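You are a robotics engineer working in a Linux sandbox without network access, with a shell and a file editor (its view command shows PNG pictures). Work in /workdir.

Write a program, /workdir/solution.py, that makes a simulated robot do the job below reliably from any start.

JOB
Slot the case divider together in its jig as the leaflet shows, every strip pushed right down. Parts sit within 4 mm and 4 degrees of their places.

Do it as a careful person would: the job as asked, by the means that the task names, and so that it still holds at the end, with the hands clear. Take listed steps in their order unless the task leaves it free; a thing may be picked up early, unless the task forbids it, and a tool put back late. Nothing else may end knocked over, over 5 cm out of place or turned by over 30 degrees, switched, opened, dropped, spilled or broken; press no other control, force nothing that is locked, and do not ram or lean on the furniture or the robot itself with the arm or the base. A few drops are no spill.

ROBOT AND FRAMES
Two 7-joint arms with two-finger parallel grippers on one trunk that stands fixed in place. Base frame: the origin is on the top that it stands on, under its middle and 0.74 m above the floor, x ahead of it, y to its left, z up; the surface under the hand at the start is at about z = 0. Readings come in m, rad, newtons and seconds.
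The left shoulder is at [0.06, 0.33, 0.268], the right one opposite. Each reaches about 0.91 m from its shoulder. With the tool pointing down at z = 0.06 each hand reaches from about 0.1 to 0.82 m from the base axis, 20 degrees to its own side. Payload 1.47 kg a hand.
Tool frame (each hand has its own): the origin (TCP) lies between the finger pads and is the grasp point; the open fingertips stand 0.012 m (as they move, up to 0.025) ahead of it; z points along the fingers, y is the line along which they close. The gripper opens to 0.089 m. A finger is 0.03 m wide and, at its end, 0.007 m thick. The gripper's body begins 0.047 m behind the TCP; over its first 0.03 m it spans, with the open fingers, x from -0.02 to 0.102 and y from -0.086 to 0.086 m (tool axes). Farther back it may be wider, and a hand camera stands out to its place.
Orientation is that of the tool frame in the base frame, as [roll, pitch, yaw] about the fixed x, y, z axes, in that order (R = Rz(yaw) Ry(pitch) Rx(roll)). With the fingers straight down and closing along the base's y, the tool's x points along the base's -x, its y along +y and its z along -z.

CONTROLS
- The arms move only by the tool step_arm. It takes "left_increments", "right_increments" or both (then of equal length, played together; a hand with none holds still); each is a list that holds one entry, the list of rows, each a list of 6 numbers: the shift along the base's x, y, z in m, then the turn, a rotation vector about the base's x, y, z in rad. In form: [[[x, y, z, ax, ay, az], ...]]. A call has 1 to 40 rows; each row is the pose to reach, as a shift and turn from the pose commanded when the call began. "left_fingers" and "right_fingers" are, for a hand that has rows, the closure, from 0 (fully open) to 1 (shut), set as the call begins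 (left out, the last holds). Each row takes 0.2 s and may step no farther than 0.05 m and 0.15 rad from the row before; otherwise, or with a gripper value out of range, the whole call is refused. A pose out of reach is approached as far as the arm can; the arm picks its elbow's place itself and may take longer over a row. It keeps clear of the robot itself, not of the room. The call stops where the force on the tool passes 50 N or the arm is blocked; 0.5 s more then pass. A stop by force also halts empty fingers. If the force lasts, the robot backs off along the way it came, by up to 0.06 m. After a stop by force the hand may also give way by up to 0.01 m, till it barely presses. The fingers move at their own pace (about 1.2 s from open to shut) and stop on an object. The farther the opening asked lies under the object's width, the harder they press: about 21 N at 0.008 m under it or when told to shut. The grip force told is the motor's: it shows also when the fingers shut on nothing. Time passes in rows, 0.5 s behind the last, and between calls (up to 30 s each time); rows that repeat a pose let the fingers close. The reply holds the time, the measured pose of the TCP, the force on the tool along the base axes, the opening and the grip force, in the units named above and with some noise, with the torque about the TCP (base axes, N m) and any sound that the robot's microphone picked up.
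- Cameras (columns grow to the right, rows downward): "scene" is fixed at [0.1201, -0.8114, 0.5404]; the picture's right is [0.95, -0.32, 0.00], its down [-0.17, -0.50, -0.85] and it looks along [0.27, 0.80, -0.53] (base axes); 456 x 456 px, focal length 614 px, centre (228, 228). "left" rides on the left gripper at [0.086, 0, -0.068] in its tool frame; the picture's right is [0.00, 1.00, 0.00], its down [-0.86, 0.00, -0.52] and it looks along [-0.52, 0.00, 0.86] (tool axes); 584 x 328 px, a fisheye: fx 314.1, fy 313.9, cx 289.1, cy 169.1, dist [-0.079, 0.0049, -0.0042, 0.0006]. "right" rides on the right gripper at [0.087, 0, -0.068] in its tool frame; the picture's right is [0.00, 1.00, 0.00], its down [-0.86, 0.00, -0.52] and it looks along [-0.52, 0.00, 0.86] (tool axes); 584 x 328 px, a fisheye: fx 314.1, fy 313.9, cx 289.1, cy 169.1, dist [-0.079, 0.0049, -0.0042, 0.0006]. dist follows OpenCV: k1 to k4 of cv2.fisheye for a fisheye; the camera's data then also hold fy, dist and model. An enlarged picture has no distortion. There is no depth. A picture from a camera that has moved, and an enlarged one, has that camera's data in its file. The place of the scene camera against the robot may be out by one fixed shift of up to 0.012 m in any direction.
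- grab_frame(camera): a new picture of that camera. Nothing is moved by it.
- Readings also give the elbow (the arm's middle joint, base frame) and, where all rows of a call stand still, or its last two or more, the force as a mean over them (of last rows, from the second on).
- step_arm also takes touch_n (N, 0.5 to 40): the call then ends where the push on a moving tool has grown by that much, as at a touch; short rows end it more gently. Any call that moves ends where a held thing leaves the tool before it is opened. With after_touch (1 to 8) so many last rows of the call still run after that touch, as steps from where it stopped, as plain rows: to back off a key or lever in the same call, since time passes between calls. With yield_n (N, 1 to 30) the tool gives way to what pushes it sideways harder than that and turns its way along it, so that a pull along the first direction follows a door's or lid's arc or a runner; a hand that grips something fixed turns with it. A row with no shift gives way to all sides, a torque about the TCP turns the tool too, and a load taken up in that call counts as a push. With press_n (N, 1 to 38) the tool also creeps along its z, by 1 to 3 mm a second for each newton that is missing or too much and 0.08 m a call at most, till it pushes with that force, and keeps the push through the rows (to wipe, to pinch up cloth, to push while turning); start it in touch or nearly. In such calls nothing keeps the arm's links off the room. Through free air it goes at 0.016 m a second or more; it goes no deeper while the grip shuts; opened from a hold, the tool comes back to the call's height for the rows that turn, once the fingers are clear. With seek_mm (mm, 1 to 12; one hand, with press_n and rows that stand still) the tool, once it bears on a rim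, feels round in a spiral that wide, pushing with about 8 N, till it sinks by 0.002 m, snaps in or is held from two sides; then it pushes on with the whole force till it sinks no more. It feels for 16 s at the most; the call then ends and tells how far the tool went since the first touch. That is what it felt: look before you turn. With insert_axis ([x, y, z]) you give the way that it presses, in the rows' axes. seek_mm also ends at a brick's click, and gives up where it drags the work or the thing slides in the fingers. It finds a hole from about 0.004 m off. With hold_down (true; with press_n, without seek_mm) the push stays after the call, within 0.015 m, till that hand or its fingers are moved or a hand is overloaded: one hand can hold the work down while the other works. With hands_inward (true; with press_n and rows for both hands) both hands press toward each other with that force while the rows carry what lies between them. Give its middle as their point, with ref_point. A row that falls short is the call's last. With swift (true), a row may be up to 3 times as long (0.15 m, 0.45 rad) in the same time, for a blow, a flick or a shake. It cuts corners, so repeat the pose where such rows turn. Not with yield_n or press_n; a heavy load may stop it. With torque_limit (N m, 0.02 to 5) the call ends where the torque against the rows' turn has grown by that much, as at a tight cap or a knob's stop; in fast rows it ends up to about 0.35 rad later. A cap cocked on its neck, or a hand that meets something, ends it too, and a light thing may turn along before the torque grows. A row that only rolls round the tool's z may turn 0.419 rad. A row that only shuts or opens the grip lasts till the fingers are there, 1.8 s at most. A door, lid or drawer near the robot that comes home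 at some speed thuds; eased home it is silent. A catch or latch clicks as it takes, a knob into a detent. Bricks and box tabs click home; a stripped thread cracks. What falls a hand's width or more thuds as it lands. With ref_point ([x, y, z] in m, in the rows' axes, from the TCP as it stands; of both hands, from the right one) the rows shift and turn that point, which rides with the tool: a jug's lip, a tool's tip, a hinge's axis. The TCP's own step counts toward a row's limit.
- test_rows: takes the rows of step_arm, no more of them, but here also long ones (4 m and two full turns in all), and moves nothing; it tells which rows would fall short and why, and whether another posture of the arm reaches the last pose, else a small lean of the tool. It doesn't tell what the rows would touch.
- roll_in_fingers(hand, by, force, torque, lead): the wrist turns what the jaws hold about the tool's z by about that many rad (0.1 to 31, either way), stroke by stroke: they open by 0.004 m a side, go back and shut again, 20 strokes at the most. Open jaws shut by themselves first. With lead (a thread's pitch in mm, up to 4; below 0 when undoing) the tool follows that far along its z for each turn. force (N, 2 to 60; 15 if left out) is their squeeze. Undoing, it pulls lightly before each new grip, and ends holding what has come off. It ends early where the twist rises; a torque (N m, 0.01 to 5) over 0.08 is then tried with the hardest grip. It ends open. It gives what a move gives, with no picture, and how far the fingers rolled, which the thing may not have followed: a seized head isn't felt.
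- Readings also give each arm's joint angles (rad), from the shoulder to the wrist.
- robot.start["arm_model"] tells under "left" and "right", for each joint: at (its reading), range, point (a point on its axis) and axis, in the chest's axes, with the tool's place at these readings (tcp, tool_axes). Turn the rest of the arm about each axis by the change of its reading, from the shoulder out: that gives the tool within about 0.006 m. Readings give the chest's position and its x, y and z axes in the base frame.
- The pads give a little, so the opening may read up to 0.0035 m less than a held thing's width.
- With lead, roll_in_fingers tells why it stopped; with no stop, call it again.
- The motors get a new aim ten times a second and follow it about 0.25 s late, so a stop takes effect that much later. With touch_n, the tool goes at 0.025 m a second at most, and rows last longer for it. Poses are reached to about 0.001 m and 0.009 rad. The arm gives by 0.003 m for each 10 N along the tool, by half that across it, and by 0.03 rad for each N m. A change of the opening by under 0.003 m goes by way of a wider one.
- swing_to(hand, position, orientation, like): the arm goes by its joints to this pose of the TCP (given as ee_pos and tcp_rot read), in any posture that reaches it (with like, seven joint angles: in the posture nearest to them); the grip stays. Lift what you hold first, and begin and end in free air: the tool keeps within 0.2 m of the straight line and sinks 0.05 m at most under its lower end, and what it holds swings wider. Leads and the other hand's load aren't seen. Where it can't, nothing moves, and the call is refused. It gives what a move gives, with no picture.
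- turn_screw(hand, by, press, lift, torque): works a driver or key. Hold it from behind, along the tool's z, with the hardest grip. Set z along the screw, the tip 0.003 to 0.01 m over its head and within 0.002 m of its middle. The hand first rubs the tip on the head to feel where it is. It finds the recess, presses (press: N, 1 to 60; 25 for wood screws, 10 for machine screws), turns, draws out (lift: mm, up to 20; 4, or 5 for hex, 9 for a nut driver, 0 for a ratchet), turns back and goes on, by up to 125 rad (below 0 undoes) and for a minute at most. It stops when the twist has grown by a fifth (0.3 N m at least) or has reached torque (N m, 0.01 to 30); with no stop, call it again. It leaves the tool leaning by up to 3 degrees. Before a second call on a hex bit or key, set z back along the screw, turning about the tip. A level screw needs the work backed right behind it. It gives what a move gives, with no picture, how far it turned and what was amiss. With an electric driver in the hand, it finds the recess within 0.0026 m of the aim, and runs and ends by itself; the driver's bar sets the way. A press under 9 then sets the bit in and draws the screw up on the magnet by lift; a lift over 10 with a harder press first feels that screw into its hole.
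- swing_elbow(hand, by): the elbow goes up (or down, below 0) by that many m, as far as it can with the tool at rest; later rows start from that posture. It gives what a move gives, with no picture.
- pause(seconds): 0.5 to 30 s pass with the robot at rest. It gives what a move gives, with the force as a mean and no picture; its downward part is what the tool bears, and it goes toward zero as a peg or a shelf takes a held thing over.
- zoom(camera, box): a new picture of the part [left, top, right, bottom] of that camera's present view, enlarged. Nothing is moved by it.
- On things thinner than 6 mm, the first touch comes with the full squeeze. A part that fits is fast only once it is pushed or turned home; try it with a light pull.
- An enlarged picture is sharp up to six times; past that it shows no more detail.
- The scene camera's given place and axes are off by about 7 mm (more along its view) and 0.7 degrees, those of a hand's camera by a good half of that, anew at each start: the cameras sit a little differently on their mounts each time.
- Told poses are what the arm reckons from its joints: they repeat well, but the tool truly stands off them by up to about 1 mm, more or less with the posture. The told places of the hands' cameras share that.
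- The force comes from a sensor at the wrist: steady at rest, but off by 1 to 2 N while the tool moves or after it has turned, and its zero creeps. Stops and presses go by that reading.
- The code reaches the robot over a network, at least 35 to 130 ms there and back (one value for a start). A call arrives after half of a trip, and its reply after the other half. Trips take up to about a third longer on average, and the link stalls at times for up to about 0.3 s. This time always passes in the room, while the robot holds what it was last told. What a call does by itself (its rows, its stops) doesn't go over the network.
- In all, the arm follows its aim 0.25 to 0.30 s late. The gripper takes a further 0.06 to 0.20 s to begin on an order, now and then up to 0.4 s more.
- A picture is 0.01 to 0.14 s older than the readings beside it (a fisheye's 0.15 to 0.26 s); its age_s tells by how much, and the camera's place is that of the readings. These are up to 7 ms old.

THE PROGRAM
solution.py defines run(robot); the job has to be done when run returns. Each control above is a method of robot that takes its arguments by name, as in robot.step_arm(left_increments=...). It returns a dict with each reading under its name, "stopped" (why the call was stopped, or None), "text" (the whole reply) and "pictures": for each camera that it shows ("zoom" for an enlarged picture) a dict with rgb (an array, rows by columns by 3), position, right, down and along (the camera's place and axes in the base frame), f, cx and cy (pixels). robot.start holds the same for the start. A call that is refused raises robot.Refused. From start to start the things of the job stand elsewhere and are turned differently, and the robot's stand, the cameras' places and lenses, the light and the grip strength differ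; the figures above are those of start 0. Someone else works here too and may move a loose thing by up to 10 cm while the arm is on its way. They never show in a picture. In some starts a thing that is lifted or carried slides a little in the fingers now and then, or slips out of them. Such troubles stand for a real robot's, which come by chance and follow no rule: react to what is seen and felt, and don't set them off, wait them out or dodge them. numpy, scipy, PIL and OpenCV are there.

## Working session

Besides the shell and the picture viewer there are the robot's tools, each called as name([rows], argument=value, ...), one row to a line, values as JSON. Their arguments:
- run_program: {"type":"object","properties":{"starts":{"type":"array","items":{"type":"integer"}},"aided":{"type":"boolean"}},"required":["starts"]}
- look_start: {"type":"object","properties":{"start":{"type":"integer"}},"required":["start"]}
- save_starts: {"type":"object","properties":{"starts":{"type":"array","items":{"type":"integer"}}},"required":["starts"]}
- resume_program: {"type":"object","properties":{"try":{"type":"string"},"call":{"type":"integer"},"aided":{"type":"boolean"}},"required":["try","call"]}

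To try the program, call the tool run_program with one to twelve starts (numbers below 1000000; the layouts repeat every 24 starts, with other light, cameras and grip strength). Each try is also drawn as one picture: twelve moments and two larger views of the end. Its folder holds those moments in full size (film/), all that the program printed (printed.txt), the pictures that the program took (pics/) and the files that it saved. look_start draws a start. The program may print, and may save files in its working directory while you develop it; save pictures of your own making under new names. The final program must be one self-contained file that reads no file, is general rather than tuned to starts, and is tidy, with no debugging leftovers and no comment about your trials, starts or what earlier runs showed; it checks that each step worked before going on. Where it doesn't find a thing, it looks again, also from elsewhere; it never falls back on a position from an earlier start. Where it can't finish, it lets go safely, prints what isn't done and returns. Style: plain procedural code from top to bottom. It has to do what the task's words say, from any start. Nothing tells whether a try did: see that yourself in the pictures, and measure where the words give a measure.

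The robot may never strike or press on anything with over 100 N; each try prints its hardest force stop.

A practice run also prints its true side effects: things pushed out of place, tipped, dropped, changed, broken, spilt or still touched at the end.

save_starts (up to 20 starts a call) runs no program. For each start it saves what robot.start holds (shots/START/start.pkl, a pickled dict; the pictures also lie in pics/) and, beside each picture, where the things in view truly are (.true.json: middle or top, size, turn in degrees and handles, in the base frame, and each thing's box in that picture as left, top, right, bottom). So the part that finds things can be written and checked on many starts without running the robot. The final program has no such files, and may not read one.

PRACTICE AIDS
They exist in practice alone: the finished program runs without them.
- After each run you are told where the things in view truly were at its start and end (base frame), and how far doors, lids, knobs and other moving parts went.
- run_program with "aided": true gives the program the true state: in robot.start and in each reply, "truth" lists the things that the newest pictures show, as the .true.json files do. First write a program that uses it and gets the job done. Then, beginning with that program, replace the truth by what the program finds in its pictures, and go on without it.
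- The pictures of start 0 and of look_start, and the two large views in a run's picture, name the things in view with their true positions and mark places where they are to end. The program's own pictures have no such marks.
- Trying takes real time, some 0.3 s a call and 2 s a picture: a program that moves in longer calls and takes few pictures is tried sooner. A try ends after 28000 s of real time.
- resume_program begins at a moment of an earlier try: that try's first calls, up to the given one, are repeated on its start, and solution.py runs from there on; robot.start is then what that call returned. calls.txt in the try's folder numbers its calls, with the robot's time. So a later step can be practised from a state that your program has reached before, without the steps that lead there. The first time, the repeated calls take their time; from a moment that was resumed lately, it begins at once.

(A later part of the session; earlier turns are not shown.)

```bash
    for x in kind["slots"]:
        notched += [(x - SLOT_MOUTH, 0), (x - SLOT, SLOT_LEAD), (x - SLOT, SLOT_DEPTH),
                    (x + SLOT, SLOT_DEPTH), (x + SLOT, SLOT_LEAD), (x + SLOT_MOUTH, 0)]
    x, depth = np.array([(-half, 0)] + notched + [(half, 0), (half, HEIGHT), (-half, HEIGHT)]).T
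    return np.c_[x, -depth if kind is LONG else depth - HEIGHT]


def face_wire(kind, y, spacing):
    corners = np.insert(outline(kind), 1, y, axis=1)
    return wire(list(zip(corners, np.roll(corners, -1, 0))), spacing)


def edge_maps(rgb, blur):
    """For twelve directions, how clearly an edge runs that way at each cell."""
    level = np.log(rgb + 15)
    gx, gy = cv2.Sobel(level, -1, 1, 0) / 8, cv2.Sobel(level, -1, 0, 1) / 8
    xx, yy, xy = (gx * gx).sum(2), (gy * gy).sum(2), (gx * gy).sum(2)
    power = xx + yy + 1e-9
    clear = power / (power + 0.04 ** 2)
    maps = []
    for angle in np.arange(12) * np.pi / 12:
        aligned = ((yy - xx) * np.cos(2 * angle) - 2 * xy * np.sin(2 * angle)) / power
        maps.append(cv2.GaussianBlur((clear * np.maximum(aligned, 0) ** 2).astype(np.float32), (0, 0), blur))
    return np.array(maps)


def spot_face(view, pose, kind, reach, angles):
    """Searches a strip's plane for its outline, up to reach from the given pose. Gives a score and a pose."""
    size = 0.0015
    count, pad = int(reach / size), int((kind["half"] + 0.01) / size) + 1
    steps = np.arange(-count - pad, count + pad + 1) * size
    middle = pose @ nudge([0, 0, -HEIGHT / 2, 0, 0, 0])
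    spots = project(view, carry(middle, plane(steps, steps, 0.0)[..., [0, 2, 1]]))
    maps = edge_maps(colours(view, spots), 1.0) * in_picture(view, spots)
    points, tangents = face_wire(kind, 0.0, 0.006)
    best = (-1.0, pose)
    for angle in angles:
        turned = nudge([0, 0, 0, 0, angle, 0]) @ nudge([0, 0, HEIGHT / 2, 0, 0, 0])
        cells = np.rint(carry(turned, points) / size).astype(int) + pad
        along = tangents @ turned[:3, :3].T
        ways = np.rint(np.arctan2(along[:, 2], along[:, 0]) * 12 / np.pi).astype(int) % 12
        score = sum(maps[way, z:z + 2 * count + 1, x:x + 2 * count + 1] for way, (x, _, z) in zip(ways, cells))
        row, column = np.unravel_index(score.argmax(), score.shape)
        if score[row, column] / len(points) > best[0]:
            shift = nudge([(column - count) * size, 0, (row - count) * size, 0, 0, 0])
            best = (score[row, column] / len(points), middle @ shift @ turned)
    return best


def fit_face(views, pose, kind, spread, reaches=(0.004, 0.002, 0.002)):
    """Refines a strip's pose from its outline. Also gives the share of the outline that agrees."""
    def misses(trial):
        return np.concatenate([edge_misses(view, pose @ nudge(trial), model, edges)
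                               for view, edges in zip(views, found)])

    model = face_wire(kind, 0.0, 0.003)
    values = np.zeros(6)
    for reach in reaches:
        found = [find_edges(view, pose @ nudge(values), model, [], reach) for view in views]
        values = solve(misses, values, spread, reach / 2)
    return pose @ nudge(values), (np.abs(misses(values)) < 0.0016).sum() / (len(views) * len(model[0]))
EOF
cat > src/m_main.py <<'EOF'


# ---------------------------------------------------------------- taking a strip

def over_jig(cell, hand, pose):
    x, y, _ = carry(inverse(cell["jig"][hand]), pose[:3, 3])
    return abs(x) < BOARD_X and abs(y) < BOARD_Y


def survey(cell, kind):
    """Looks for upright strips on the hand's side of the jig, from several places. The nearest comes first."""
    hand = kind["hand"]
    for x, y in ((0.0, 0.31), (0.11, 0.29), (-0.08, 0.29), (0.08, 0.45), (-0.06, 0.45)):
        middle = carry(cell["jig"][hand], [x, SIDE[hand] * y, TOP_Z])
        travel(cell, {hand: viewpoint(cell, hand, middle, 0.33, 0.0, 0.3)}, opening=FULL_GAP, rest=1)
        found = spot_standing(look(cell, hand, ring(middle, 0.2)), middle, kind)
        found = [pose for pose in found if not over_jig(cell, hand, pose)]
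        print('SURVEY', [(p[:2, 3], round(float(np.degrees(heading(p))), 1)) for p in found])  #DBG
        if found:
            return sorted(found, key=lambda pose: SIDE[hand] * pose[1, 3])
    return []


def look_at_end(cell, kind, strip):
    """Measures an upright strip from close above its outer end. None where it is no longer there."""
    hand, half = kind["hand"], kind["half"]
    goal = strip @ frame(DOWN, [half - 0.05, 0.0, 0.06])
    if not travel(cell, {hand: goal}, opening=0.03, rest=1):
        return None
    view = look(cell, hand, carry(strip, [[half + 0.03, 0, 0], [half - 0.14, 0, 0]]))
    for reach in (0.008, 0.002):
        strip, share = trace_line(view, strip, half - 0.14, half, reach)
    shifts = np.arange(-150, 151) * 0.0001
    score = end_scores(view, strip, half, shifts)
    print('END', round(share, 2), score.max(), shifts[score.argmax()])  #DBG
    if share < 0.55 or score.max() < 0.12:
        return None
    return strip @ nudge([shifts[score.argmax()], 0, 0, 0, 0, 0])


def held_pattern(cell, hold):
    """The view and the pattern of the top edge between the fingers and the camera."""
    hand = hold["kind"]["hand"]
    strip = tool(cell, hand) @ hold["pose"]
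    at = inverse(hold["pose"])[0, 3]
    view = look(cell, hand, carry(strip, [[at + 0.01, 0, 0], [at + 0.085, 0, 0]]))
    return view, edge_pattern(view, strip, at + 0.02, at + 0.076)


def holding(cell, hand):
    return 0.0012 < gap(cell, hand) < 0.006


def take(cell, kind, strip):
    """Grips an upright strip by its top edge. Gives how it is held, or None with the hand back above it."""
    hand, at = kind["hand"], kind["grip_at"]
    grip = strip @ frame(DOWN, [at, 0.0, -GRIP_DEPTH])
    travel(cell, {hand: raised(grip, 0.046)}, 0.03, opening=0.03)
    if move(cell, {hand: grip}, 0.01, rest=1, touch_n=6):
        hold = {"kind": kind, "pose": inverse(tool(cell, hand)) @ strip}
        view, hold["pattern"] = held_pattern(cell, hold)
        seen, share = trace_line(view, strip, at + 0.01, at + 0.076, 0.004)
        print('TAKE', share, span(strip, seen)); truth(cell, kind, strip)  #DBG
        if hold["pattern"] is not None and share > 0.4 and close(seen, strip, 0.004, 0.04):
            set_fingers(cell, hand, 0.0)
            if holding(cell, hand):
                hold["pose"] = between_pads(hold["pose"])
                return hold
            set_fingers(cell, hand, 0.03)
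    travel(cell, {hand: raised(cell["aim"][hand], 0.1)}, 0.02)
    return None


def between_pads(pose):
    """A strip's pose in the tool's frame once the pads have squared it."""
    pitch = np.arctan2(-pose[2, 0], pose[0, 0])
    return frame(turn([0.0, pitch, 0.0]) @ DOWN, pose[:3, 3] * [1, 0, 1])


def fetch(cell, kind):
    """Finds the next strip of a kind and grips it."""
    for _ in range(5):
        if not cell["stock"].get(kind["name"]):
            cell["stock"][kind["name"]] = survey(cell, kind)
        if not cell["stock"][kind["name"]]:
            return None
        strip = look_at_end(cell, kind, cell["stock"][kind["name"]].pop(0))
        hold = None if strip is None else take(cell, kind, strip)
        if hold:
            return hold
        cell["stock"].pop(kind["name"])
        rise(cell, kind["hand"], 0.2)
    return None


def rise(cell, hand, height):
    aim = cell["aim"][hand]
    return aim[2, 3] > height - 0.005 or travel(cell, {hand: raised(aim, height - aim[2, 3])}, 0.025)


# ---------------------------------------------------------------- carrying a strip

def steer(cell, hold, strip, step=0.03, **options):
    """Takes the held strip through free air to a pose."""
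    hand = hold["kind"]["hand"]
    return travel(cell, {hand: strip @ inverse(hold["pose"])}, step, **options) and holding(cell, hand)


def has_slid(cell, hold):
    moved = pattern_shift(hold["pattern"], held_pattern(cell, hold)[1])
    print('SLID?', moved); truth(cell, hold["kind"], tool(cell, hold["kind"]["hand"]) @ hold["pose"])  #DBG
    return moved > 0.0007


def remeasure(cell, hold):
    """Shows the held strip's face to the other hand's camera, to learn how it sits in the fingers now."""
    kind = hold["kind"]
    hand, other = kind["hand"], OTHER[kind["hand"]]
    shown = cell["jig"][hand] @ frame(np.eye(3), [-0.03, 0.1 * SIDE[hand], TOP_Z + CARRY_LIFT + 0.03])
    if not (rise(cell, hand, shown[2, 3] - GRIP_DEPTH) and steer(cell, hold, shown)):
        return False
    middle, share = carry(shown, [0.0, 0.0, -HEIGHT / 2]), 0.0
    for tilt in (1.0, 0.8):
        yaw = heading(shown) + SIDE[other] * np.pi / 2
        travel(cell, {other: viewpoint(cell, other, middle, 0.35, yaw, tilt)}, opening=FULL_GAP, rest=1)
        view = look(cell, other, ring(middle, kind["half"] + 0.03))
        score, strip = spot_face(view, tool(cell, hand) @ hold["pose"], kind, 0.04, np.arange(-0.6, 0.6, 0.015))
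        strip, share = fit_face([view], strip, kind, [0.01, 1e-5, 0.01, 1e-4, 0.1, 1e-4])
        print('REMEASURE', score, share, span(hold["pose"], inverse(tool(cell, hand)) @ strip)); truth(cell, kind, strip)  #DBG
        if share > 0.5:
            hold["pose"] = between_pads(inverse(tool(cell, hand)) @ strip)
            hold["pattern"] = held_pattern(cell, hold)[1]
            break
    travel(cell, {other: parked(other)})
    return share > 0.5 and holding(cell, hand)


def bring(cell, hold, place):
    """Carries the held strip over its place, turning it well short of the leaflet."""
    hand = hold["kind"]["hand"]
    over = raised(place, CARRY_LIFT)
    if not (rise(cell, hand, over[2, 3] - GRIP_DEPTH) and holding(cell, hand)):
        return False
    here = cell["aim"][hand] @ hold["pose"]
    back = cell["jig"][hand][0, 3] - (0.04 if hold["kind"] is LONG else 0.0)
    way = [shifted(here, [back - here[0, 3], 0.0, 0.0])] if here[0, 3] > back + 0.02 else []
    if over[0, 3] > back + 0.01 and abs(heading(here) - heading(over)) > 0.3:
        way.append(shifted(over, [back - over[0, 3], 0.0, 0.0]))
    return all(steer(cell, hold, pose) for pose in way + [over])


# ---------------------------------------------------------------- slotting a strip in

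def push_home(cell, hold, place, free):
    """Lowers the strip by stages, giving way to what it feels, and presses it onto the board."""
    kind = hold["kind"]
    hand = kind["hand"]
    along, across = place[:3, 0], place[:3, 1]
    home = place @ inverse(hold["pose"])
    for height in (0.0235, 0.018, 0.003) if kind is LONG else (0.068, 0.036, 0.003):
        for _ in range(6):
            if not (move(cell, {hand: raised(home, height)}, 0.005, rest=2, touch_n=8) and holding(cell, hand)):
                return False
            load = wrench(cell, hand) - free
            tipping = load[3:] @ across
            if kind is LONG and abs(tipping) > 0.17:
                home = shifted(home, 0.0009 * np.sign(tipping) * along)
            elif np.hypot(load[0], load[1]) > 2.5:
                home = shifted(home, np.r_[load[:2], 0.0] * 0.00015)
            else:
                break
        if load[2] > 4:
            return False
    move(cell, {hand: raised(home, -0.004)}, 0.002, rest=2)
    load = wrench(cell, hand) - free
    print('HOME', load, tool(cell, hand)[2, 3] - home[2, 3], (home - place @ inverse(hold["pose"]))[:2, 3])  #DBG
    return load[2] > 2 and tool(cell, hand)[2, 3] - home[2, 3] < 0.002


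def slot_in(cell, hold, place):
    """Brings the held strip to its place and pushes it home, starting afresh where it slides or sticks."""
    kind = hold["kind"]
    hand = kind["hand"]
    entry = raised(place, (RAIL_Z if kind is LONG else TOP_Z) - BOARD_Z + 0.006)
    for attempt in range(5):
        if attempt and not (holding(cell, hand) and remeasure(cell, hold)):
            return False
        if not bring(cell, hold, place) or has_slid(cell, hold) or not steer(cell, hold, entry, 0.02, rest=3):
            continue
        if push_home(cell, hold, place, wrench(cell, hand)):
            move(cell, {hand: raised(cell["aim"][hand], 0.003)})
            set_fingers(cell, hand, 0.02)
            return True
    return False


def standing_proud(cell, kind, places):
    """Looks slantwise at strips in the jig. For each, how far its ends stand too high, or None where none shows."""
    hand, half = kind["hand"], kind["half"]
    middle = np.mean([place[:3, 3] for place in places], 0)
    aside = places[0][:3, 1] * -0.14
    goal = viewpoint(cell, hand, middle + aside, 0.26, heading(places[0]), 0.4)
    travel(cell, {hand: goal}, opening=FULL_GAP, rest=1)
    view = look(cell, hand, np.vstack([carry(place, [[-half, 0, 0], [half, 0, 0]]) for place in places]))
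    heights = []
    for place in places:
        seen, share = trace_line(view, place, -half, half, 0.012)
        _, y, z = carry(inverse(place), view["eye"][:3, 3])
        ends = carry(inverse(place) @ seen, [[-half, 0, 0], [half, 0, 0]])[:, 1]
        print('PROUD', share, -ends * z / y); truth(cell, kind, place)  #DBG
        heights.append(-ends * z / y if share > 0.4 else None)
    return heights


def install(cell, kind, spot):
    hand = kind["hand"]
    place = cell["jig"][hand] @ spot
    for _ in range(4):
        hold = fetch(cell, kind)
        if hold is None:
            raise Unfinished(f"no {kind['name']} strip could be taken")
        slot_in(cell, hold, place)
        if holding(cell, hand):
            raise Unfinished(f"a {kind['name']} strip does not go into its place")
        rise(cell, hand, 0.15)
        heights = standing_proud(cell, kind, [place])[0]
        if heights is not None and heights.max() < 0.006:
            return
        cell["stock"].pop(kind["name"], None)
        cell["robot"].grab_frame(camera="scene")  #DBG
    raise Unfinished(f"a {kind['name']} strip does not stay in its place")


STEPS = ([(LONG, frame(yawed(-np.pi / 2), [x, 0.0, TOP_Z])) for x in reversed(SHORT["slots"])]
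         + [(SHORT, frame(np.eye(3), [0.0, y, TOP_Z])) for y in reversed(LONG["slots"])])


def run(robot):
    cell = new_cell(robot)
    try:
        take_posture(cell)
        measure_jig(cell, "right")
        travel(cell, {"right": parked("right")})
        measure_jig(cell, "left")
        for kind, spot in STEPS:
            other = OTHER[kind["hand"]]
            if not close(tool(cell, other), parked(other), 0.06, 0.1):
                travel(cell, {other: parked(other)})
            install(cell, kind, spot)
        print("DONE")
    except (Unfinished, robot.Refused) as trouble:
        print("Not done:", trouble)
    for hand in SIDE:
        rise(cell, hand, 0.25)
    travel(cell, {hand: parked(hand) for hand in SIDE})
EOF
python3 - <<'EOF'
s=open('/workdir/src/z_dbg.py').read()
s=s.replace("""            return r
        return call""","""            if name in ('step_arm', 'swing_to'):
                for h in ('left', 'right'):
                    if h + '_increments' in kw or kw.get('hand') == h:
                        print('  .', name[:4], h[0], r['clock'], r[h+'_ee_pos'], 'F', r[h+'_wrist_force'], 'T', r[h+'_torque'], 'gap', r[h+'_finger_gap'], *[l[:150] for l in r['text'].split('\\n') if not l.startswith(('left_','right_','clock','chest')) and 'allow a turn' not in l])
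            return r
        return call""")
s=s.replace("""    import builtins
    globals()['print'] = lambda *a, **k: builtins.print(f'[{len(LOG.log)-1}]', *a, **k)""","""    import builtins
    out = open('log.txt', 'w')
    def _p(*a):
        builtins.print(f'[{len(LOG.log)-1}]', *a, file=out, flush=True)
        if str(a[0]).startswith(('DONE', 'Done', 'Not done', 'Traceback')): builtins.print(*a)
    globals()['print'] = _p""")
s+='''
def truth(cell, kind, pose):
    near = carry(pose, [0, 0, -0.04])
    T = [t for t in LOG.log[-1][2].get('truth') or [] if t['name'] == kind['name'] + ' divider strip']
    if T:
        t = min(T, key=lambda t: np.linalg.norm(t['centre'] - near))
        print('   truth', t['centre'], t['yaw'], t['tilt'], t['foot_top_z'], 'mine-truth mm', ((near - t['centre']) * 1000).round(1))
'''
open('/workdir/src/z_dbg.py','w').write(s)
EOF
cat > build.sh <<'EOF'
#!/bin/bash
cd /workdir
if [ "$1" = final ]; then cat src/[a-y]_*.py | grep -v '#DBG' > solution.py; else cat src/[a-y]_*.py $1 src/z_dbg.py > solution.py; fi
python3 -c "import ast;ast.parse(open('solution.py').read())"; wc -l solution.py; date
EOF
chmod +x build.sh; ./build.sh
cat > devlib.py <<'EOF'
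import pickle,glob,numpy as np,cv2,time,sys
from mont import mont
np.set_printoptions(precision=4,suppress=True,linewidth=200)
for _f in sorted(glob.glob('/workdir/src/[a-y]_*.py')): exec(compile(open(_f).read(),_f,'exec'))
def truth(*a): pass
def loadlog(d):
    L=pickle.load(open(f'/workdir/runs/{d}/log.pkl','rb'))
    for n,kw,r in L:
        for p in r['pictures'].values(): p['rgb']=cv2.imdecode(p['rgb'],1)
    return L
class Stub:
    def __init__(s,L): s.start=L[0][2]
def pics(L,calib=True):
    """{call: view}, cell; views carry calibrated eyes"""
    cell=new_cell(Stub(L)); out={}
    for i,(n,kw,r) in enumerate(L):
        if 'left_ee_pos' in r: cell['now']=r
        if n in('zoom','grab_frame'):
            p=list(r['pictures'].values())[0]; h=kw['camera']
            out[i]=dict(p,hand=h,call=i,truth=r.get('truth'),hands=[(tool(cell,k),gap(cell,k)) for k in SIDE])
            if h!='scene': out[i].update(tool=tool(cell,h),eye=tool(cell,h)@cell['mount'][h])
    if calib:
        for h in SIDE:
            V=[v for v in out.values() if v['hand']==h]
            pose,c,a=fit_jig(V[:4],spot_jig(V[0])); cell['jig'][h]=pose; cell['mount'][h]=cell['mount'][h]@c
            for v in V: v['eye']=v['eye']@c
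    return out,cell
EOF
```

```text
883 solution.py
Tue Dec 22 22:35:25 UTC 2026
```

run_program(starts=[11,9,12,13], aided=true)

```text
start 11: the program ran to its end; ended at 393 s after 239 calls; force stops 0; side effects: none; picture: runs/008_start11/film.png
truly, at the start (base frame, m): long divider strip middle [0.314, 0.264, 0.052], turned -4.0 degrees; long divider strip middle [0.311, 0.219, 0.052], turned -4.0 degrees; long divider strip middle [0.309, 0.174, 0.052], turned -4.0 degrees; short divider strip middle [0.294, -0.317, 0.052], turned 6.0 degrees; short divider strip middle [0.299, -0.361, 0.052], turned 6.0 degrees; short divider strip middle [0.303, -0.406, 0.052], turned 6.0 degrees; short divider strip middle [0.308, -0.451, 0.052], turned 6.0 degrees; long strip stand middle [0.311, 0.219, 0.018], turned -94.0 degrees; short strip stand middle [0.301, -0.384, 0.018], turned -84.0 degrees; leaflet middle [0.657, -0.179, 0.133], turned -81.0 degrees
truly, at the end (base frame, m): long divider strip middle [0.3, -0.05, 0.052], turned -90.0 degrees; long divider strip middle [0.36, -0.05, 0.052], turned -90.0 degrees; long divider strip middle [0.42, -0.05, 0.052], turned -90.0 degrees; short divider strip middle [0.36, 0.04, 0.052], turned 0.0 degrees; short divider strip middle [0.36, -0.02, 0.052], turned 0.0 degrees; short divider strip middle [0.36, -0.08, 0.052], turned 0.0 degrees; short divider strip middle [0.36, -0.14, 0.052], turned 0.0 degrees; short strip stand middle [0.301, -0.383, 0.018], turned -85.0 degrees; long strip stand middle [0.311, 0.219, 0.018], turned -94.0 degrees; leaflet middle [0.657, -0.179, 0.133], turned -81.0 degrees
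DONE

start 9: the program ran to its end; ended at 300 s after 168 calls; force stops 0; side effects: div short0 is still touched; picture: runs/008_start9/film.png
truly, at the start (base frame, m): long divider strip middle [0.346, 0.285, 0.052], turned -25.0 degrees; long divider strip middle [0.327, 0.244, 0.052], turned -25.0 degrees; long divider strip middle [0.308, 0.203, 0.052], turned -25.0 degrees; short divider strip middle [0.384, -0.276, 0.052], turned -6.0 degrees; short divider strip middle [0.379, -0.321, 0.052], turned -6.0 degrees; short divider strip middle [0.375, -0.366, 0.052], turned -6.0 degrees; short divider strip middle [0.37, -0.411, 0.052], turned -6.0 degrees; short strip stand middle [0.377, -0.343, 0.018], turned -96.0 degrees; long strip stand middle [0.327, 0.244, 0.018], turned -115.0 degrees; leaflet middle [0.634, -0.048, 0.133], turned -92.0 degrees
truly, at the end (base frame, m): long divider strip middle [0.36, -0.049, 0.052], turned -90.0 degrees; long divider strip middle [0.42, -0.05, 0.052], turned -90.0 degrees; long divider strip middle [0.3, -0.049, 0.052], turned -90.0 degrees; short divider strip middle [0.296, -0.34, 0.313], turned 0.0 degrees; short divider strip middle [0.379, -0.321, 0.052], turned -6.0 degrees; short divider strip middle [0.375, -0.366, 0.052], turned -6.0 degrees; short divider strip middle [0.37, -0.41, 0.052], turned -6.0 degrees; short strip stand middle [0.377, -0.343, 0.018], turned -96.0 degrees; long strip stand middle [0.327, 0.243, 0.018], turned -115.0 degrees
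Not done: a short strip does not go into its place

start 12: the program ran to its end; ended at 294 s after 147 calls; force stops 5, the hardest at 73 N; side effects: none; picture: runs/008_start12/film.png
truly, at the start (base frame, m): long divider strip middle [0.47, 0.295, 0.052], turned -1.0 degrees; long divider strip middle [0.47, 0.25, 0.052], turned -1.0 degrees; long divider strip middle [0.47, 0.205, 0.052], turned -1.0 degrees; short divider strip middle [0.476, -0.319, 0.052], turned -21.0 degrees; short divider strip middle [0.46, -0.361, 0.052], turned -21.0 degrees; short divider strip middle [0.444, -0.403, 0.052], turned -21.0 degrees; short divider strip middle [0.427, -0.445, 0.052], turned -21.0 degrees; long strip stand middle [0.47, 0.25, 0.018], turned -91.0 degrees; short strip stand middle [0.452, -0.382, 0.018], turned -111.0 degrees; leaflet middle [0.707, -0.036, 0.133], turned -92.0 degrees
truly, at the end (base frame, m): long divider strip middle [0.33, 0.271, 0.026], turned -25.0 degrees; long divider strip middle [0.421, -0.051, 0.054], turned -90.0 degrees; long divider strip middle [0.268, 0.014, 0.014], turned -4.0 degrees; short divider strip middle [0.476, -0.319, 0.052], turned -21.0 degrees; short divider strip middle [0.46, -0.361, 0.052], turned -21.0 degrees; short divider strip middle [0.444, -0.403, 0.052], turned -21.0 degrees; short divider strip middle [0.427, -0.445, 0.052], turned -21.0 degrees; short strip stand middle [0.452, -0.382, 0.018], turned -111.0 degrees; long strip stand middle [0.47, 0.249, 0.018], turned -91.0 degrees
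Not done: a long strip does not go into its place

start 13: the program ran to its end; ended at 237 s after 127 calls; force stops 0; side effects: div long1 is still touched; picture: runs/008_start13/film.png
truly, at the start (base frame, m): long divider strip middle [0.311, 0.248, 0.052], turned -3.0 degrees; long divider strip middle [0.308, 0.203, 0.052], turned -3.0 degrees; long divider strip middle [0.306, 0.158, 0.052], turned -3.0 degrees; short divider strip middle [0.422, -0.282, 0.052], turned 15.0 degrees; short divider strip middle [0.434, -0.326, 0.052], turned 15.0 degrees; short divider strip middle [0.445, -0.369, 0.052], turned 15.0 degrees; short divider strip middle [0.456, -0.413, 0.052], turned 15.0 degrees; long strip stand middle [0.308, 0.203, 0.018], turned -93.0 degrees; leaflet middle [0.701, -0.06, 0.133], turned -89.0 degrees; short strip stand middle [0.439, -0.347, 0.018], turned -75.0 degrees
truly, at the end (base frame, m): long divider strip middle [0.311, 0.248, 0.052], turned -3.0 degrees; long divider strip middle [0.325, 0.34, 0.314], turned 0.0 degrees; long divider strip middle [0.42, -0.051, 0.052], turned -90.0 degrees; short divider strip middle [0.422, -0.282, 0.052], turned 15.0 degrees; short divider strip middle [0.434, -0.326, 0.052], turned 15.0 degrees; short divider strip middle [0.445, -0.369, 0.052], turned 15.0 degrees; short divider strip middle [0.456, -0.413, 0.052], turned 15.0 degrees; short strip stand middle [0.439, -0.347, 0.018], turned -75.0 degrees; long strip stand middle [0.308, 0.203, 0.018], turned -93.0 degrees
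Not done: a long strip does not go into its place
```

```bash
cd /workdir && wc -l src/*.py && cat src/a_base.py src/m_main.py src/z_dbg.py
```

```text
  209 src/a_base.py
  194 src/b_vision.py
  178 src/c_strips.py
  255 src/m_main.py
   47 src/z_dbg.py
  883 total
"""Slots the case divider together in its jig.

The left hand stands the three long strips in the jig's rails, slots up. The right hand then pushes the four
short strips down across them, from left to right. Poses are 4 x 4 matrices in the base frame. A strip's own
frame lies in the middle of its top edge, with x along the strip and z up.
"""
import cv2
import numpy as np
from scipy.ndimage import uniform_filter1d
from scipy.spatial.transform import Rotation

# The strips.
PITCH, THICK, HEIGHT, FLUTE = 0.06, 0.003, 0.08, 0.00775
SLOT, SLOT_MOUTH, SLOT_LEAD, SLOT_DEPTH = 0.0019, 0.0059, 0.008, 0.041
LONG = {"name": "long", "hand": "left", "half": 0.15, "slots": (-0.09, -0.03, 0.03, 0.09), "grip_at": 0.0}
SHORT = {"name": "short", "hand": "right", "half": 0.12, "slots": (-0.06, 0.0, 0.06), "grip_at": 0.03}

# The jig, as half widths and heights about the middle of its foot.
BOARD_X, BOARD_Y, BOARD_Z = 0.1297, 0.1647, 0.012
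RAIL_X, RAIL_IN, RAIL_OUT, RAIL_Z = 0.0901, 0.1219, 0.151, 0.045
WALL_OUT, WALL_Z = 0.162, 0.0385
GROOVE, GROOVE_MOUTH, GROOVE_Z = 0.00185, 0.00485, 0.0407
TOP_Z = BOARD_Z + HEIGHT

# The hands. They work with their cameras outward, which keeps the wrists in the middle of their range.
SIDE = {"left": 1, "right": -1}
OTHER = {"left": "right", "right": "left"}
DOWN = np.diag([1.0, -1.0, -1.0])
FULL_GAP, GRIP_DEPTH, CARRY_LIFT = 0.089, 0.012, 0.11


class Unfinished(Exception):
    """The job cannot go on."""


# ---------------------------------------------------------------- geometry

def turn(vector):
    return Rotation.from_rotvec(vector).as_matrix()


def turn_of(matrix):
    return Rotation.from_matrix(matrix).as_rotvec()


def yawed(angle):
    return turn([0.0, 0.0, angle])


def frame(rotation, place):
    matrix = np.eye(4)
    matrix[:3, :3], matrix[:3, 3] = rotation, place
    return matrix


def inverse(pose):
    return np.linalg.inv(pose)


def carry(pose, points):
    return np.asarray(points) @ pose[:3, :3].T + pose[:3, 3]


def nudge(values):
    return frame(turn(values[3:6]), values[:3])


def shifted(pose, shift):
    return frame(pose[:3, :3], pose[:3, 3] + shift)


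def raised(pose, height):
    return shifted(pose, [0.0, 0.0, height])


def heading(pose):
    return np.arctan2(pose[1, 0], pose[0, 0])


def span(start, end):
    """The shift and the turn, in base axes, that lead from one pose to another."""
    return np.r_[end[:3, 3] - start[:3, 3], turn_of(end[:3, :3] @ start[:3, :3].T)]


def stepped(pose, row):
    return frame(turn(row[3:]) @ pose[:3, :3], pose[:3, 3] + row[:3])


def close(first, second, distance, angle):
    difference = span(first, second)
    return np.linalg.norm(difference[:3]) < distance and np.linalg.norm(difference[3:]) < angle


def ring(middle, radius):
    angles = np.arange(8) * np.pi / 4
    return middle + radius * np.c_[np.cos(angles), np.sin(angles), np.zeros(8)]


# ---------------------------------------------------------------- the robot

def tool(cell, hand):
    now = cell["now"]
    return frame(Rotation.from_euler("xyz", now[hand + "_tcp_rot"]).as_matrix(), now[hand + "_ee_pos"])


def wrench(cell, hand):
    return np.r_[cell["now"][hand + "_wrist_force"], cell["now"][hand + "_torque"]]


def gap(cell, hand):
    return cell["now"][hand + "_finger_gap"]


def new_cell(robot):
    """Everything that the program knows about the robot and the work."""
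    cell = {"robot": robot, "now": robot.start, "aim": {}, "lens": {}, "mount": {}, "jig": {}, "stock": {}}
    for hand in SIDE:
        lens = cell["lens"][hand] = robot.start["pictures"][hand]
        axes = Rotation.from_matrix(np.array([lens["right"], lens["down"], lens["along"]]).T).as_matrix()
        cell["aim"][hand] = tool(cell, hand)
        cell["mount"][hand] = inverse(tool(cell, hand)) @ frame(axes, lens["position"])
    return cell


def move(cell, goals, step=0.04, opening=None, rest=0, **options):
    """Takes the hands straight to their goals, easing in and out. Tells whether they got there."""
    spans = {hand: span(cell["aim"][hand], goal) for hand, goal in goals.items()}
    length = max(max(np.linalg.norm(s[:3]), np.linalg.norm(s[3:]) / 3) for s in spans.values())
    count = int(np.clip(np.ceil(length / step), 1, 36 - rest))
    pace = np.r_[1 / 3, 2 / 3, np.ones(count - 2), 2 / 3, 1 / 3] if count > 2 and step > 0.01 else np.ones(count)
    shares = np.r_[np.cumsum(pace) / pace.sum(), np.ones(rest)]
    for hand in goals:
        options[hand + "_increments"] = [np.outer(shares, spans[hand]).tolist()]
        if opening is not None:
            options[hand + "_fingers"] = float(np.clip(1 - opening / FULL_GAP, 0, 1))
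    now = cell["now"] = cell["robot"].step_arm(**options)
    arrived = not now["stopped"] and "out of reach" not in now["text"]
    for hand, goal in goals.items():
        cell["aim"][hand] = goal if arrived and close(goal, tool(cell, hand), 0.012, 0.06) else tool(cell, hand)
    return arrived


def travel(cell, goals, step=0.04, **options):
    """A move through free air, after which the reading also corrects the pose taken to be commanded."""
    arrived = move(cell, goals, step, **options)
    for hand in goals:
        aim, here = cell["aim"][hand], tool(cell, hand)
        cell["aim"][hand] = stepped(aim, 0.3 * span(aim, here)) if close(aim, here, 0.002, 0.02) else here
    return arrived


def set_fingers(cell, hand, opening):
    move(cell, {hand: cell["aim"][hand]}, opening=opening)


def swing(cell, hand, goal, **options):
    angles = Rotation.from_matrix(goal[:3, :3]).as_euler("xyz")
    try:
        cell["now"] = cell["robot"].swing_to(hand=hand, position=goal[:3, 3].tolist(), orientation=angles.tolist(),
                                             **options)
    except cell["robot"].Refused:
        return False
    cell["aim"][hand] = tool(cell, hand)
    return close(goal, tool(cell, hand), 0.01, 0.05)


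def parked(hand):
    return frame(DOWN, [0.34, 0.34 * SIDE[hand], 0.34])


def take_posture(cell):
    """Brings both arms, however they stand, high up into a posture with the elbow up and the wrist free."""
    travel(cell, {hand: frame(tool(cell, hand)[:3, :3], parked(hand)[:3, 3] + [0.03, 0.0, 0.04]) for hand in SIDE},
           opening=FULL_GAP)
    for hand in SIDE:
        offsets = ([0.0, 0.0, 0.04], [0.06, 0.0, 0.08], [0.04, 0.1 * SIDE[hand], 0.08], [0.1, 0.0, 0.16])
        if not any(swing(cell, hand, shifted(parked(hand), offset), like=[0, -0.5, 0, 2.1, 0, 1.5, 0])
                   for offset in offsets):
            raise Unfinished(f"the {hand} arm cannot take its working posture")


def pixels(lens, rays):
    flat = rays[..., :2] / np.maximum(rays[..., 2:], 1e-6)
    if lens.get("model") == "fisheye":
        radius = np.linalg.norm(flat, axis=-1, keepdims=True) + 1e-9
        angle = np.arctan(radius)
        flat = flat / radius * angle * np.polyval([*lens["dist"][::-1], 1.0], angle ** 2)
    return flat * [lens["f"], lens.get("fy", lens["f"])] + [lens["cx"] - 0.5, lens["cy"] - 0.5]


def look(cell, hand, points=None):
    """A view from a hand's camera: the whole picture, or enlarged around the given points."""
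    lens, eye = cell["lens"][hand], tool(cell, hand) @ cell["mount"][hand]
    if points is None:
        picture = cell["robot"].grab_frame(camera=hand)["pictures"][hand]
    else:
        size = np.array(lens["rgb"].shape[1::-1])
        spots = pixels(lens, carry(inverse(eye), points))
        low = np.clip(spots.min(0) - 8, 0, size - 40)
        high = np.clip(spots.max(0) + 8, low + 40, size)
        picture = cell["robot"].zoom(camera=hand, box=[int(v) for v in (*low, *high)])["pictures"]["zoom"]
    return dict(picture, eye=eye, hands=[(tool(cell, h), gap(cell, h)) for h in SIDE])


def viewpoint(cell, hand, target, distance, yaw, tilt):
    """The tool pose whose camera looks at the target from that far, tilted by that much from straight down."""
    mount = cell["mount"][hand]
    rotation = yawed(yaw) @ turn([0.0, tilt - np.arcsin(-mount[0, 2]), 0.0]) @ DOWN
    return frame(rotation, np.asarray(target) - rotation @ (distance * mount[:3, 2] + mount[:3, 3]))


# ---------------------------------------------------------------- taking a strip

def over_jig(cell, hand, pose):
    x, y, _ = carry(inverse(cell["jig"][hand]), pose[:3, 3])
    return abs(x) < BOARD_X and abs(y) < BOARD_Y


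def survey(cell, kind):
    """Looks for upright strips on the hand's side of the jig, from several places. The nearest comes first."""
    hand = kind["hand"]
    for x, y in ((0.0, 0.31), (0.11, 0.29), (-0.08, 0.29), (0.08, 0.45), (-0.06, 0.45)):
        middle = carry(cell["jig"][hand], [x, SIDE[hand] * y, TOP_Z])
        travel(cell, {hand: viewpoint(cell, hand, middle, 0.33, 0.0, 0.3)}, opening=FULL_GAP, rest=1)
        found = spot_standing(look(cell, hand, ring(middle, 0.2)), middle, kind)
        found = [pose for pose in found if not over_jig(cell, hand, pose)]
        print('SURVEY', [(p[:2, 3], round(float(np.degrees(heading(p))), 1)) for p in found])  #DBG
        if found:
            return sorted(found, key=lambda pose: SIDE[hand] * pose[1, 3])
    return []


def look_at_end(cell, kind, strip):
    """Measures an upright strip from close above its outer end. None where it is no longer there."""
    hand, half = kind["hand"], kind["half"]
    goal = strip @ frame(DOWN, [half - 0.05, 0.0, 0.06])
    if not travel(cell, {hand: goal}, opening=0.03, rest=1):
        return None
    view = look(cell, hand, carry(strip, [[half + 0.03, 0, 0], [half - 0.14, 0, 0]]))
    for reach in (0.008, 0.002):
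        strip, share = trace_line(view, strip, half - 0.14, half, reach)
    shifts = np.arange(-150, 151) * 0.0001
    score = end_scores(view, strip, half, shifts)
    print('END', round(share, 2), score.max(), shifts[score.argmax()])  #DBG
    if share < 0.55 or score.max() < 0.12:
        return None
    return strip @ nudge([shifts[score.argmax()], 0, 0, 0, 0, 0])


def held_pattern(cell, hold):
    """The view and the pattern of the top edge between the fingers and the camera."""
    hand = hold["kind"]["hand"]
    strip = tool(cell, hand) @ hold["pose"]
    at = inverse(hold["pose"])[0, 3]
    view = look(cell, hand, carry(strip, [[at + 0.01, 0, 0], [at + 0.085, 0, 0]]))
    return view, edge_pattern(view, strip, at + 0.02, at + 0.076)


def holding(cell, hand):
    return 0.0012 < gap(cell, hand) < 0.006


def take(cell, kind, strip):
    """Grips an upright strip by its top edge. Gives how it is held, or None with the hand back above it."""
    hand, at = kind["hand"], kind["grip_at"]
    grip = strip @ frame(DOWN, [at, 0.0, -GRIP_DEPTH])
    travel(cell, {hand: raised(grip, 0.046)}, 0.03, opening=0.03)
    if move(cell, {hand: grip}, 0.01, rest=1, touch_n=6):
        hold = {"kind": kind, "pose": inverse(tool(cell, hand)) @ strip}
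        view, hold["pattern"] = held_pattern(cell, hold)
        seen, share = trace_line(view, strip, at + 0.01, at + 0.076, 0.004)
        print('TAKE', share, span(strip, seen)); truth(cell, kind, strip)  #DBG
        if hold["pattern"] is not None and share > 0.4 and close(seen, strip, 0.004, 0.04):
            set_fingers(cell, hand, 0.0)
            if holding(cell, hand):
                hold["pose"] = between_pads(hold["pose"])
                return hold
            set_fingers(cell, hand, 0.03)
    travel(cell, {hand: raised(cell["aim"][hand], 0.1)}, 0.02)
    return None


def between_pads(pose):
    """A strip's pose in the tool's frame once the pads have squared it."""
    pitch = np.arctan2(-pose[2, 0], pose[0, 0])
    return frame(turn([0.0, pitch, 0.0]) @ DOWN, pose[:3, 3] * [1, 0, 1])


def fetch(cell, kind):
    """Finds the next strip of a kind and grips it."""
    for _ in range(5):
        if not cell["stock"].get(kind["name"]):
            cell["stock"][kind["name"]] = survey(cell, kind)
        if not cell["stock"][kind["name"]]:
            return None
        strip = look_at_end(cell, kind, cell["stock"][kind["name"]].pop(0))
        hold = None if strip is None else take(cell, kind, strip)
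        if hold:
            return hold
        cell["stock"].pop(kind["name"])
        rise(cell, kind["hand"], 0.2)
    return None


def rise(cell, hand, height):
    aim = cell["aim"][hand]
    return aim[2, 3] > height - 0.005 or travel(cell, {hand: raised(aim, height - aim[2, 3])}, 0.025)


# ---------------------------------------------------------------- carrying a strip

def steer(cell, hold, strip, step=0.03, **options):
    """Takes the held strip through free air to a pose."""
    hand = hold["kind"]["hand"]
    return travel(cell, {hand: strip @ inverse(hold["pose"])}, step, **options) and holding(cell, hand)


def has_slid(cell, hold):
    moved = pattern_shift(hold["pattern"], held_pattern(cell, hold)[1])
    print('SLID?', moved); truth(cell, hold["kind"], tool(cell, hold["kind"]["hand"]) @ hold["pose"])  #DBG
    return moved > 0.0007


def remeasure(cell, hold):
    """Shows the held strip's face to the other hand's camera, to learn how it sits in the fingers now."""
    kind = hold["kind"]
    hand, other = kind["hand"], OTHER[kind["hand"]]
    shown = cell["jig"][hand] @ frame(np.eye(3), [-0.03, 0.1 * SIDE[hand], TOP_Z + CARRY_LIFT + 0.03])
    if not (rise(cell, hand, shown[2, 3] - GRIP_DEPTH) and steer(cell, hold, shown)):
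        return False
    middle, share = carry(shown, [0.0, 0.0, -HEIGHT / 2]), 0.0
    for tilt in (1.0, 0.8):
        yaw = heading(shown) + SIDE[other] * np.pi / 2
        travel(cell, {other: viewpoint(cell, other, middle, 0.35, yaw, tilt)}, opening=FULL_GAP, rest=1)
        view = look(cell, other, ring(middle, kind["half"] + 0.03))
        score, strip = spot_face(view, tool(cell, hand) @ hold["pose"], kind, 0.04, np.arange(-0.6, 0.6, 0.015))
        strip, share = fit_face([view], strip, kind, [0.01, 1e-5, 0.01, 1e-4, 0.1, 1e-4])
        print('REMEASURE', score, share, span(hold["pose"], inverse(tool(cell, hand)) @ strip)); truth(cell, kind, strip)  #DBG
        if share > 0.5:
            hold["pose"] = between_pads(inverse(tool(cell, hand)) @ strip)
            hold["pattern"] = held_pattern(cell, hold)[1]
            break
    travel(cell, {other: parked(other)})
    return share > 0.5 and holding(cell, hand)


def bring(cell, hold, place):
    """Carries the held strip over its place, turning it well short of the leaflet."""
    hand = hold["kind"]["hand"]
    over = raised(place, CARRY_LIFT)
    if not (rise(cell, hand, over[2, 3] - GRIP_DEPTH) and holding(cell, hand)):
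        return False
    here = cell["aim"][hand] @ hold["pose"]
    back = cell["jig"][hand][0, 3] - (0.04 if hold["kind"] is LONG else 0.0)
    way = [shifted(here, [back - here[0, 3], 0.0, 0.0])] if here[0, 3] > back + 0.02 else []
    if over[0, 3] > back + 0.01 and abs(heading(here) - heading(over)) > 0.3:
        way.append(shifted(over, [back - over[0, 3], 0.0, 0.0]))
    return all(steer(cell, hold, pose) for pose in way + [over])


# ---------------------------------------------------------------- slotting a strip in

def push_home(cell, hold, place, free):
    """Lowers the strip by stages, giving way to what it feels, and presses it onto the board."""
    kind = hold["kind"]
    hand = kind["hand"]
    along, across = place[:3, 0], place[:3, 1]
    home = place @ inverse(hold["pose"])
    for height in (0.0235, 0.018, 0.003) if kind is LONG else (0.068, 0.036, 0.003):
        for _ in range(6):
            if not (move(cell, {hand: raised(home, height)}, 0.005, rest=2, touch_n=8) and holding(cell, hand)):
                return False
            load = wrench(cell, hand) - free
            tipping = load[3:] @ across
            if kind is LONG and abs(tipping) > 0.17:
                home = shifted(home, 0.0009 * np.sign(tipping) * along)
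            elif np.hypot(load[0], load[1]) > 2.5:
                home = shifted(home, np.r_[load[:2], 0.0] * 0.00015)
            else:
                break
        if load[2] > 4:
            return False
    move(cell, {hand: raised(home, -0.004)}, 0.002, rest=2)
    load = wrench(cell, hand) - free
    print('HOME', load, tool(cell, hand)[2, 3] - home[2, 3], (home - place @ inverse(hold["pose"]))[:2, 3])  #DBG
    return load[2] > 2 and tool(cell, hand)[2, 3] - home[2, 3] < 0.002


def slot_in(cell, hold, place):
    """Brings the held strip to its place and pushes it home, starting afresh where it slides or sticks."""
    kind = hold["kind"]
    hand = kind["hand"]
    entry = raised(place, (RAIL_Z if kind is LONG else TOP_Z) - BOARD_Z + 0.006)
    for attempt in range(5):
        if attempt and not (holding(cell, hand) and remeasure(cell, hold)):
            return False
        if not bring(cell, hold, place) or has_slid(cell, hold) or not steer(cell, hold, entry, 0.02, rest=3):
            continue
        if push_home(cell, hold, place, wrench(cell, hand)):
            move(cell, {hand: raised(cell["aim"][hand], 0.003)})
            set_fingers(cell, hand, 0.02)
            return True
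    return False


def standing_proud(cell, kind, places):
    """Looks slantwise at strips in the jig. For each, how far its ends stand too high, or None where none shows."""
    hand, half = kind["hand"], kind["half"]
    middle = np.mean([place[:3, 3] for place in places], 0)
    aside = places[0][:3, 1] * -0.14
    goal = viewpoint(cell, hand, middle + aside, 0.26, heading(places[0]), 0.4)
    travel(cell, {hand: goal}, opening=FULL_GAP, rest=1)
    view = look(cell, hand, np.vstack([carry(place, [[-half, 0, 0], [half, 0, 0]]) for place in places]))
    heights = []
    for place in places:
        seen, share = trace_line(view, place, -half, half, 0.012)
        _, y, z = carry(inverse(place), view["eye"][:3, 3])
        ends = carry(inverse(place) @ seen, [[-half, 0, 0], [half, 0, 0]])[:, 1]
        print('PROUD', share, -ends * z / y); truth(cell, kind, place)  #DBG
        heights.append(-ends * z / y if share > 0.4 else None)
    return heights


def install(cell, kind, spot):
    hand = kind["hand"]
    place = cell["jig"][hand] @ spot
    for _ in range(4):
        hold = fetch(cell, kind)
        if hold is None:
            raise Unfinished(f"no {kind['name']} strip could be taken")
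        slot_in(cell, hold, place)
        if holding(cell, hand):
            raise Unfinished(f"a {kind['name']} strip does not go into its place")
        rise(cell, hand, 0.15)
        heights = standing_proud(cell, kind, [place])[0]
        if heights is not None and heights.max() < 0.006:
            return
        cell["stock"].pop(kind["name"], None)
        cell["robot"].grab_frame(camera="scene")  #DBG
    raise Unfinished(f"a {kind['name']} strip does not stay in its place")


STEPS = ([(LONG, frame(yawed(-np.pi / 2), [x, 0.0, TOP_Z])) for x in reversed(SHORT["slots"])]
         + [(SHORT, frame(np.eye(3), [0.0, y, TOP_Z])) for y in reversed(LONG["slots"])])


def run(robot):
    cell = new_cell(robot)
    try:
        take_posture(cell)
        measure_jig(cell, "right")
        travel(cell, {"right": parked("right")})
        measure_jig(cell, "left")
        for kind, spot in STEPS:
            other = OTHER[kind["hand"]]
            if not close(tool(cell, other), parked(other), 0.06, 0.1):
                travel(cell, {other: parked(other)})
            install(cell, kind, spot)
        print("DONE")
    except (Unfinished, robot.Refused) as trouble:
        print("Not done:", trouble)
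    for hand in SIDE:
        rise(cell, hand, 0.25)
    travel(cell, {hand: parked(hand) for hand in SIDE})


import pickle as _pk, time as _time, traceback as _tb
class _Log:
    def __init__(s, robot):
        s.r = robot; s.Refused = robot.Refused; s.start = robot.start; s.log = [('start', {}, s.pack(robot.start))]
    def pack(s, r):
        d = dict(r)
        d['pictures'] = {k: dict(v, rgb=cv2.imencode('.png', np.ascontiguousarray(v['rgb']))[1]) for k, v in (r.get('pictures') or {}).items()}
        return d
    def __getattr__(s, name):
        def call(**kw):
            try:
                r = getattr(s.r, name)(**kw)
            except s.Refused as e:
                print('   REFUSED', name, e); raise
            s.log.append((name, kw, s.pack(r)))
            if name in ('step_arm', 'swing_to'):
                for h in ('left', 'right'):
                    if h + '_increments' in kw or kw.get('hand') == h:
                        print('  .', name[:4], h[0], r['clock'], r[h+'_ee_pos'], 'F', r[h+'_wrist_force'], 'T', r[h+'_torque'], 'gap', r[h+'_finger_gap'], *[l[:150] for l in r['text'].split('\n') if not l.startswith(('left_','right_','clock','chest')) and 'allow a turn' not in l])
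            return r
        return call
_run = run
def run(robot):
    global LOG
    LOG = _Log(robot)
    import builtins
    out = open('log.txt', 'w')
    def _p(*a):
        builtins.print(f'[{len(LOG.log)-1}]', *a, file=out, flush=True)
        if str(a[0]).startswith(('DONE', 'Done', 'Not done', 'Traceback')): builtins.print(*a)
    globals()['print'] = _p
    np.set_printoptions(precision=4, suppress=True, linewidth=200)
    try:
        _run(LOG)
    except Exception:
        print(_tb.format_exc())
    finally:
        _pk.dump(LOG.log, open('log.pkl', 'wb'))

def truth(cell, kind, pose):
    near = carry(pose, [0, 0, -0.04])
    T = [t for t in LOG.log[-1][2].get('truth') or [] if t['name'] == kind['name'] + ' divider strip']
    if T:
        t = min(T, key=lambda t: np.linalg.norm(t['centre'] - near))
        print('   truth', t['centre'], t['yaw'], t['tilt'], t['foot_top_z'], 'mine-truth mm', ((near - t['centre']) * 1000).round(1))
```

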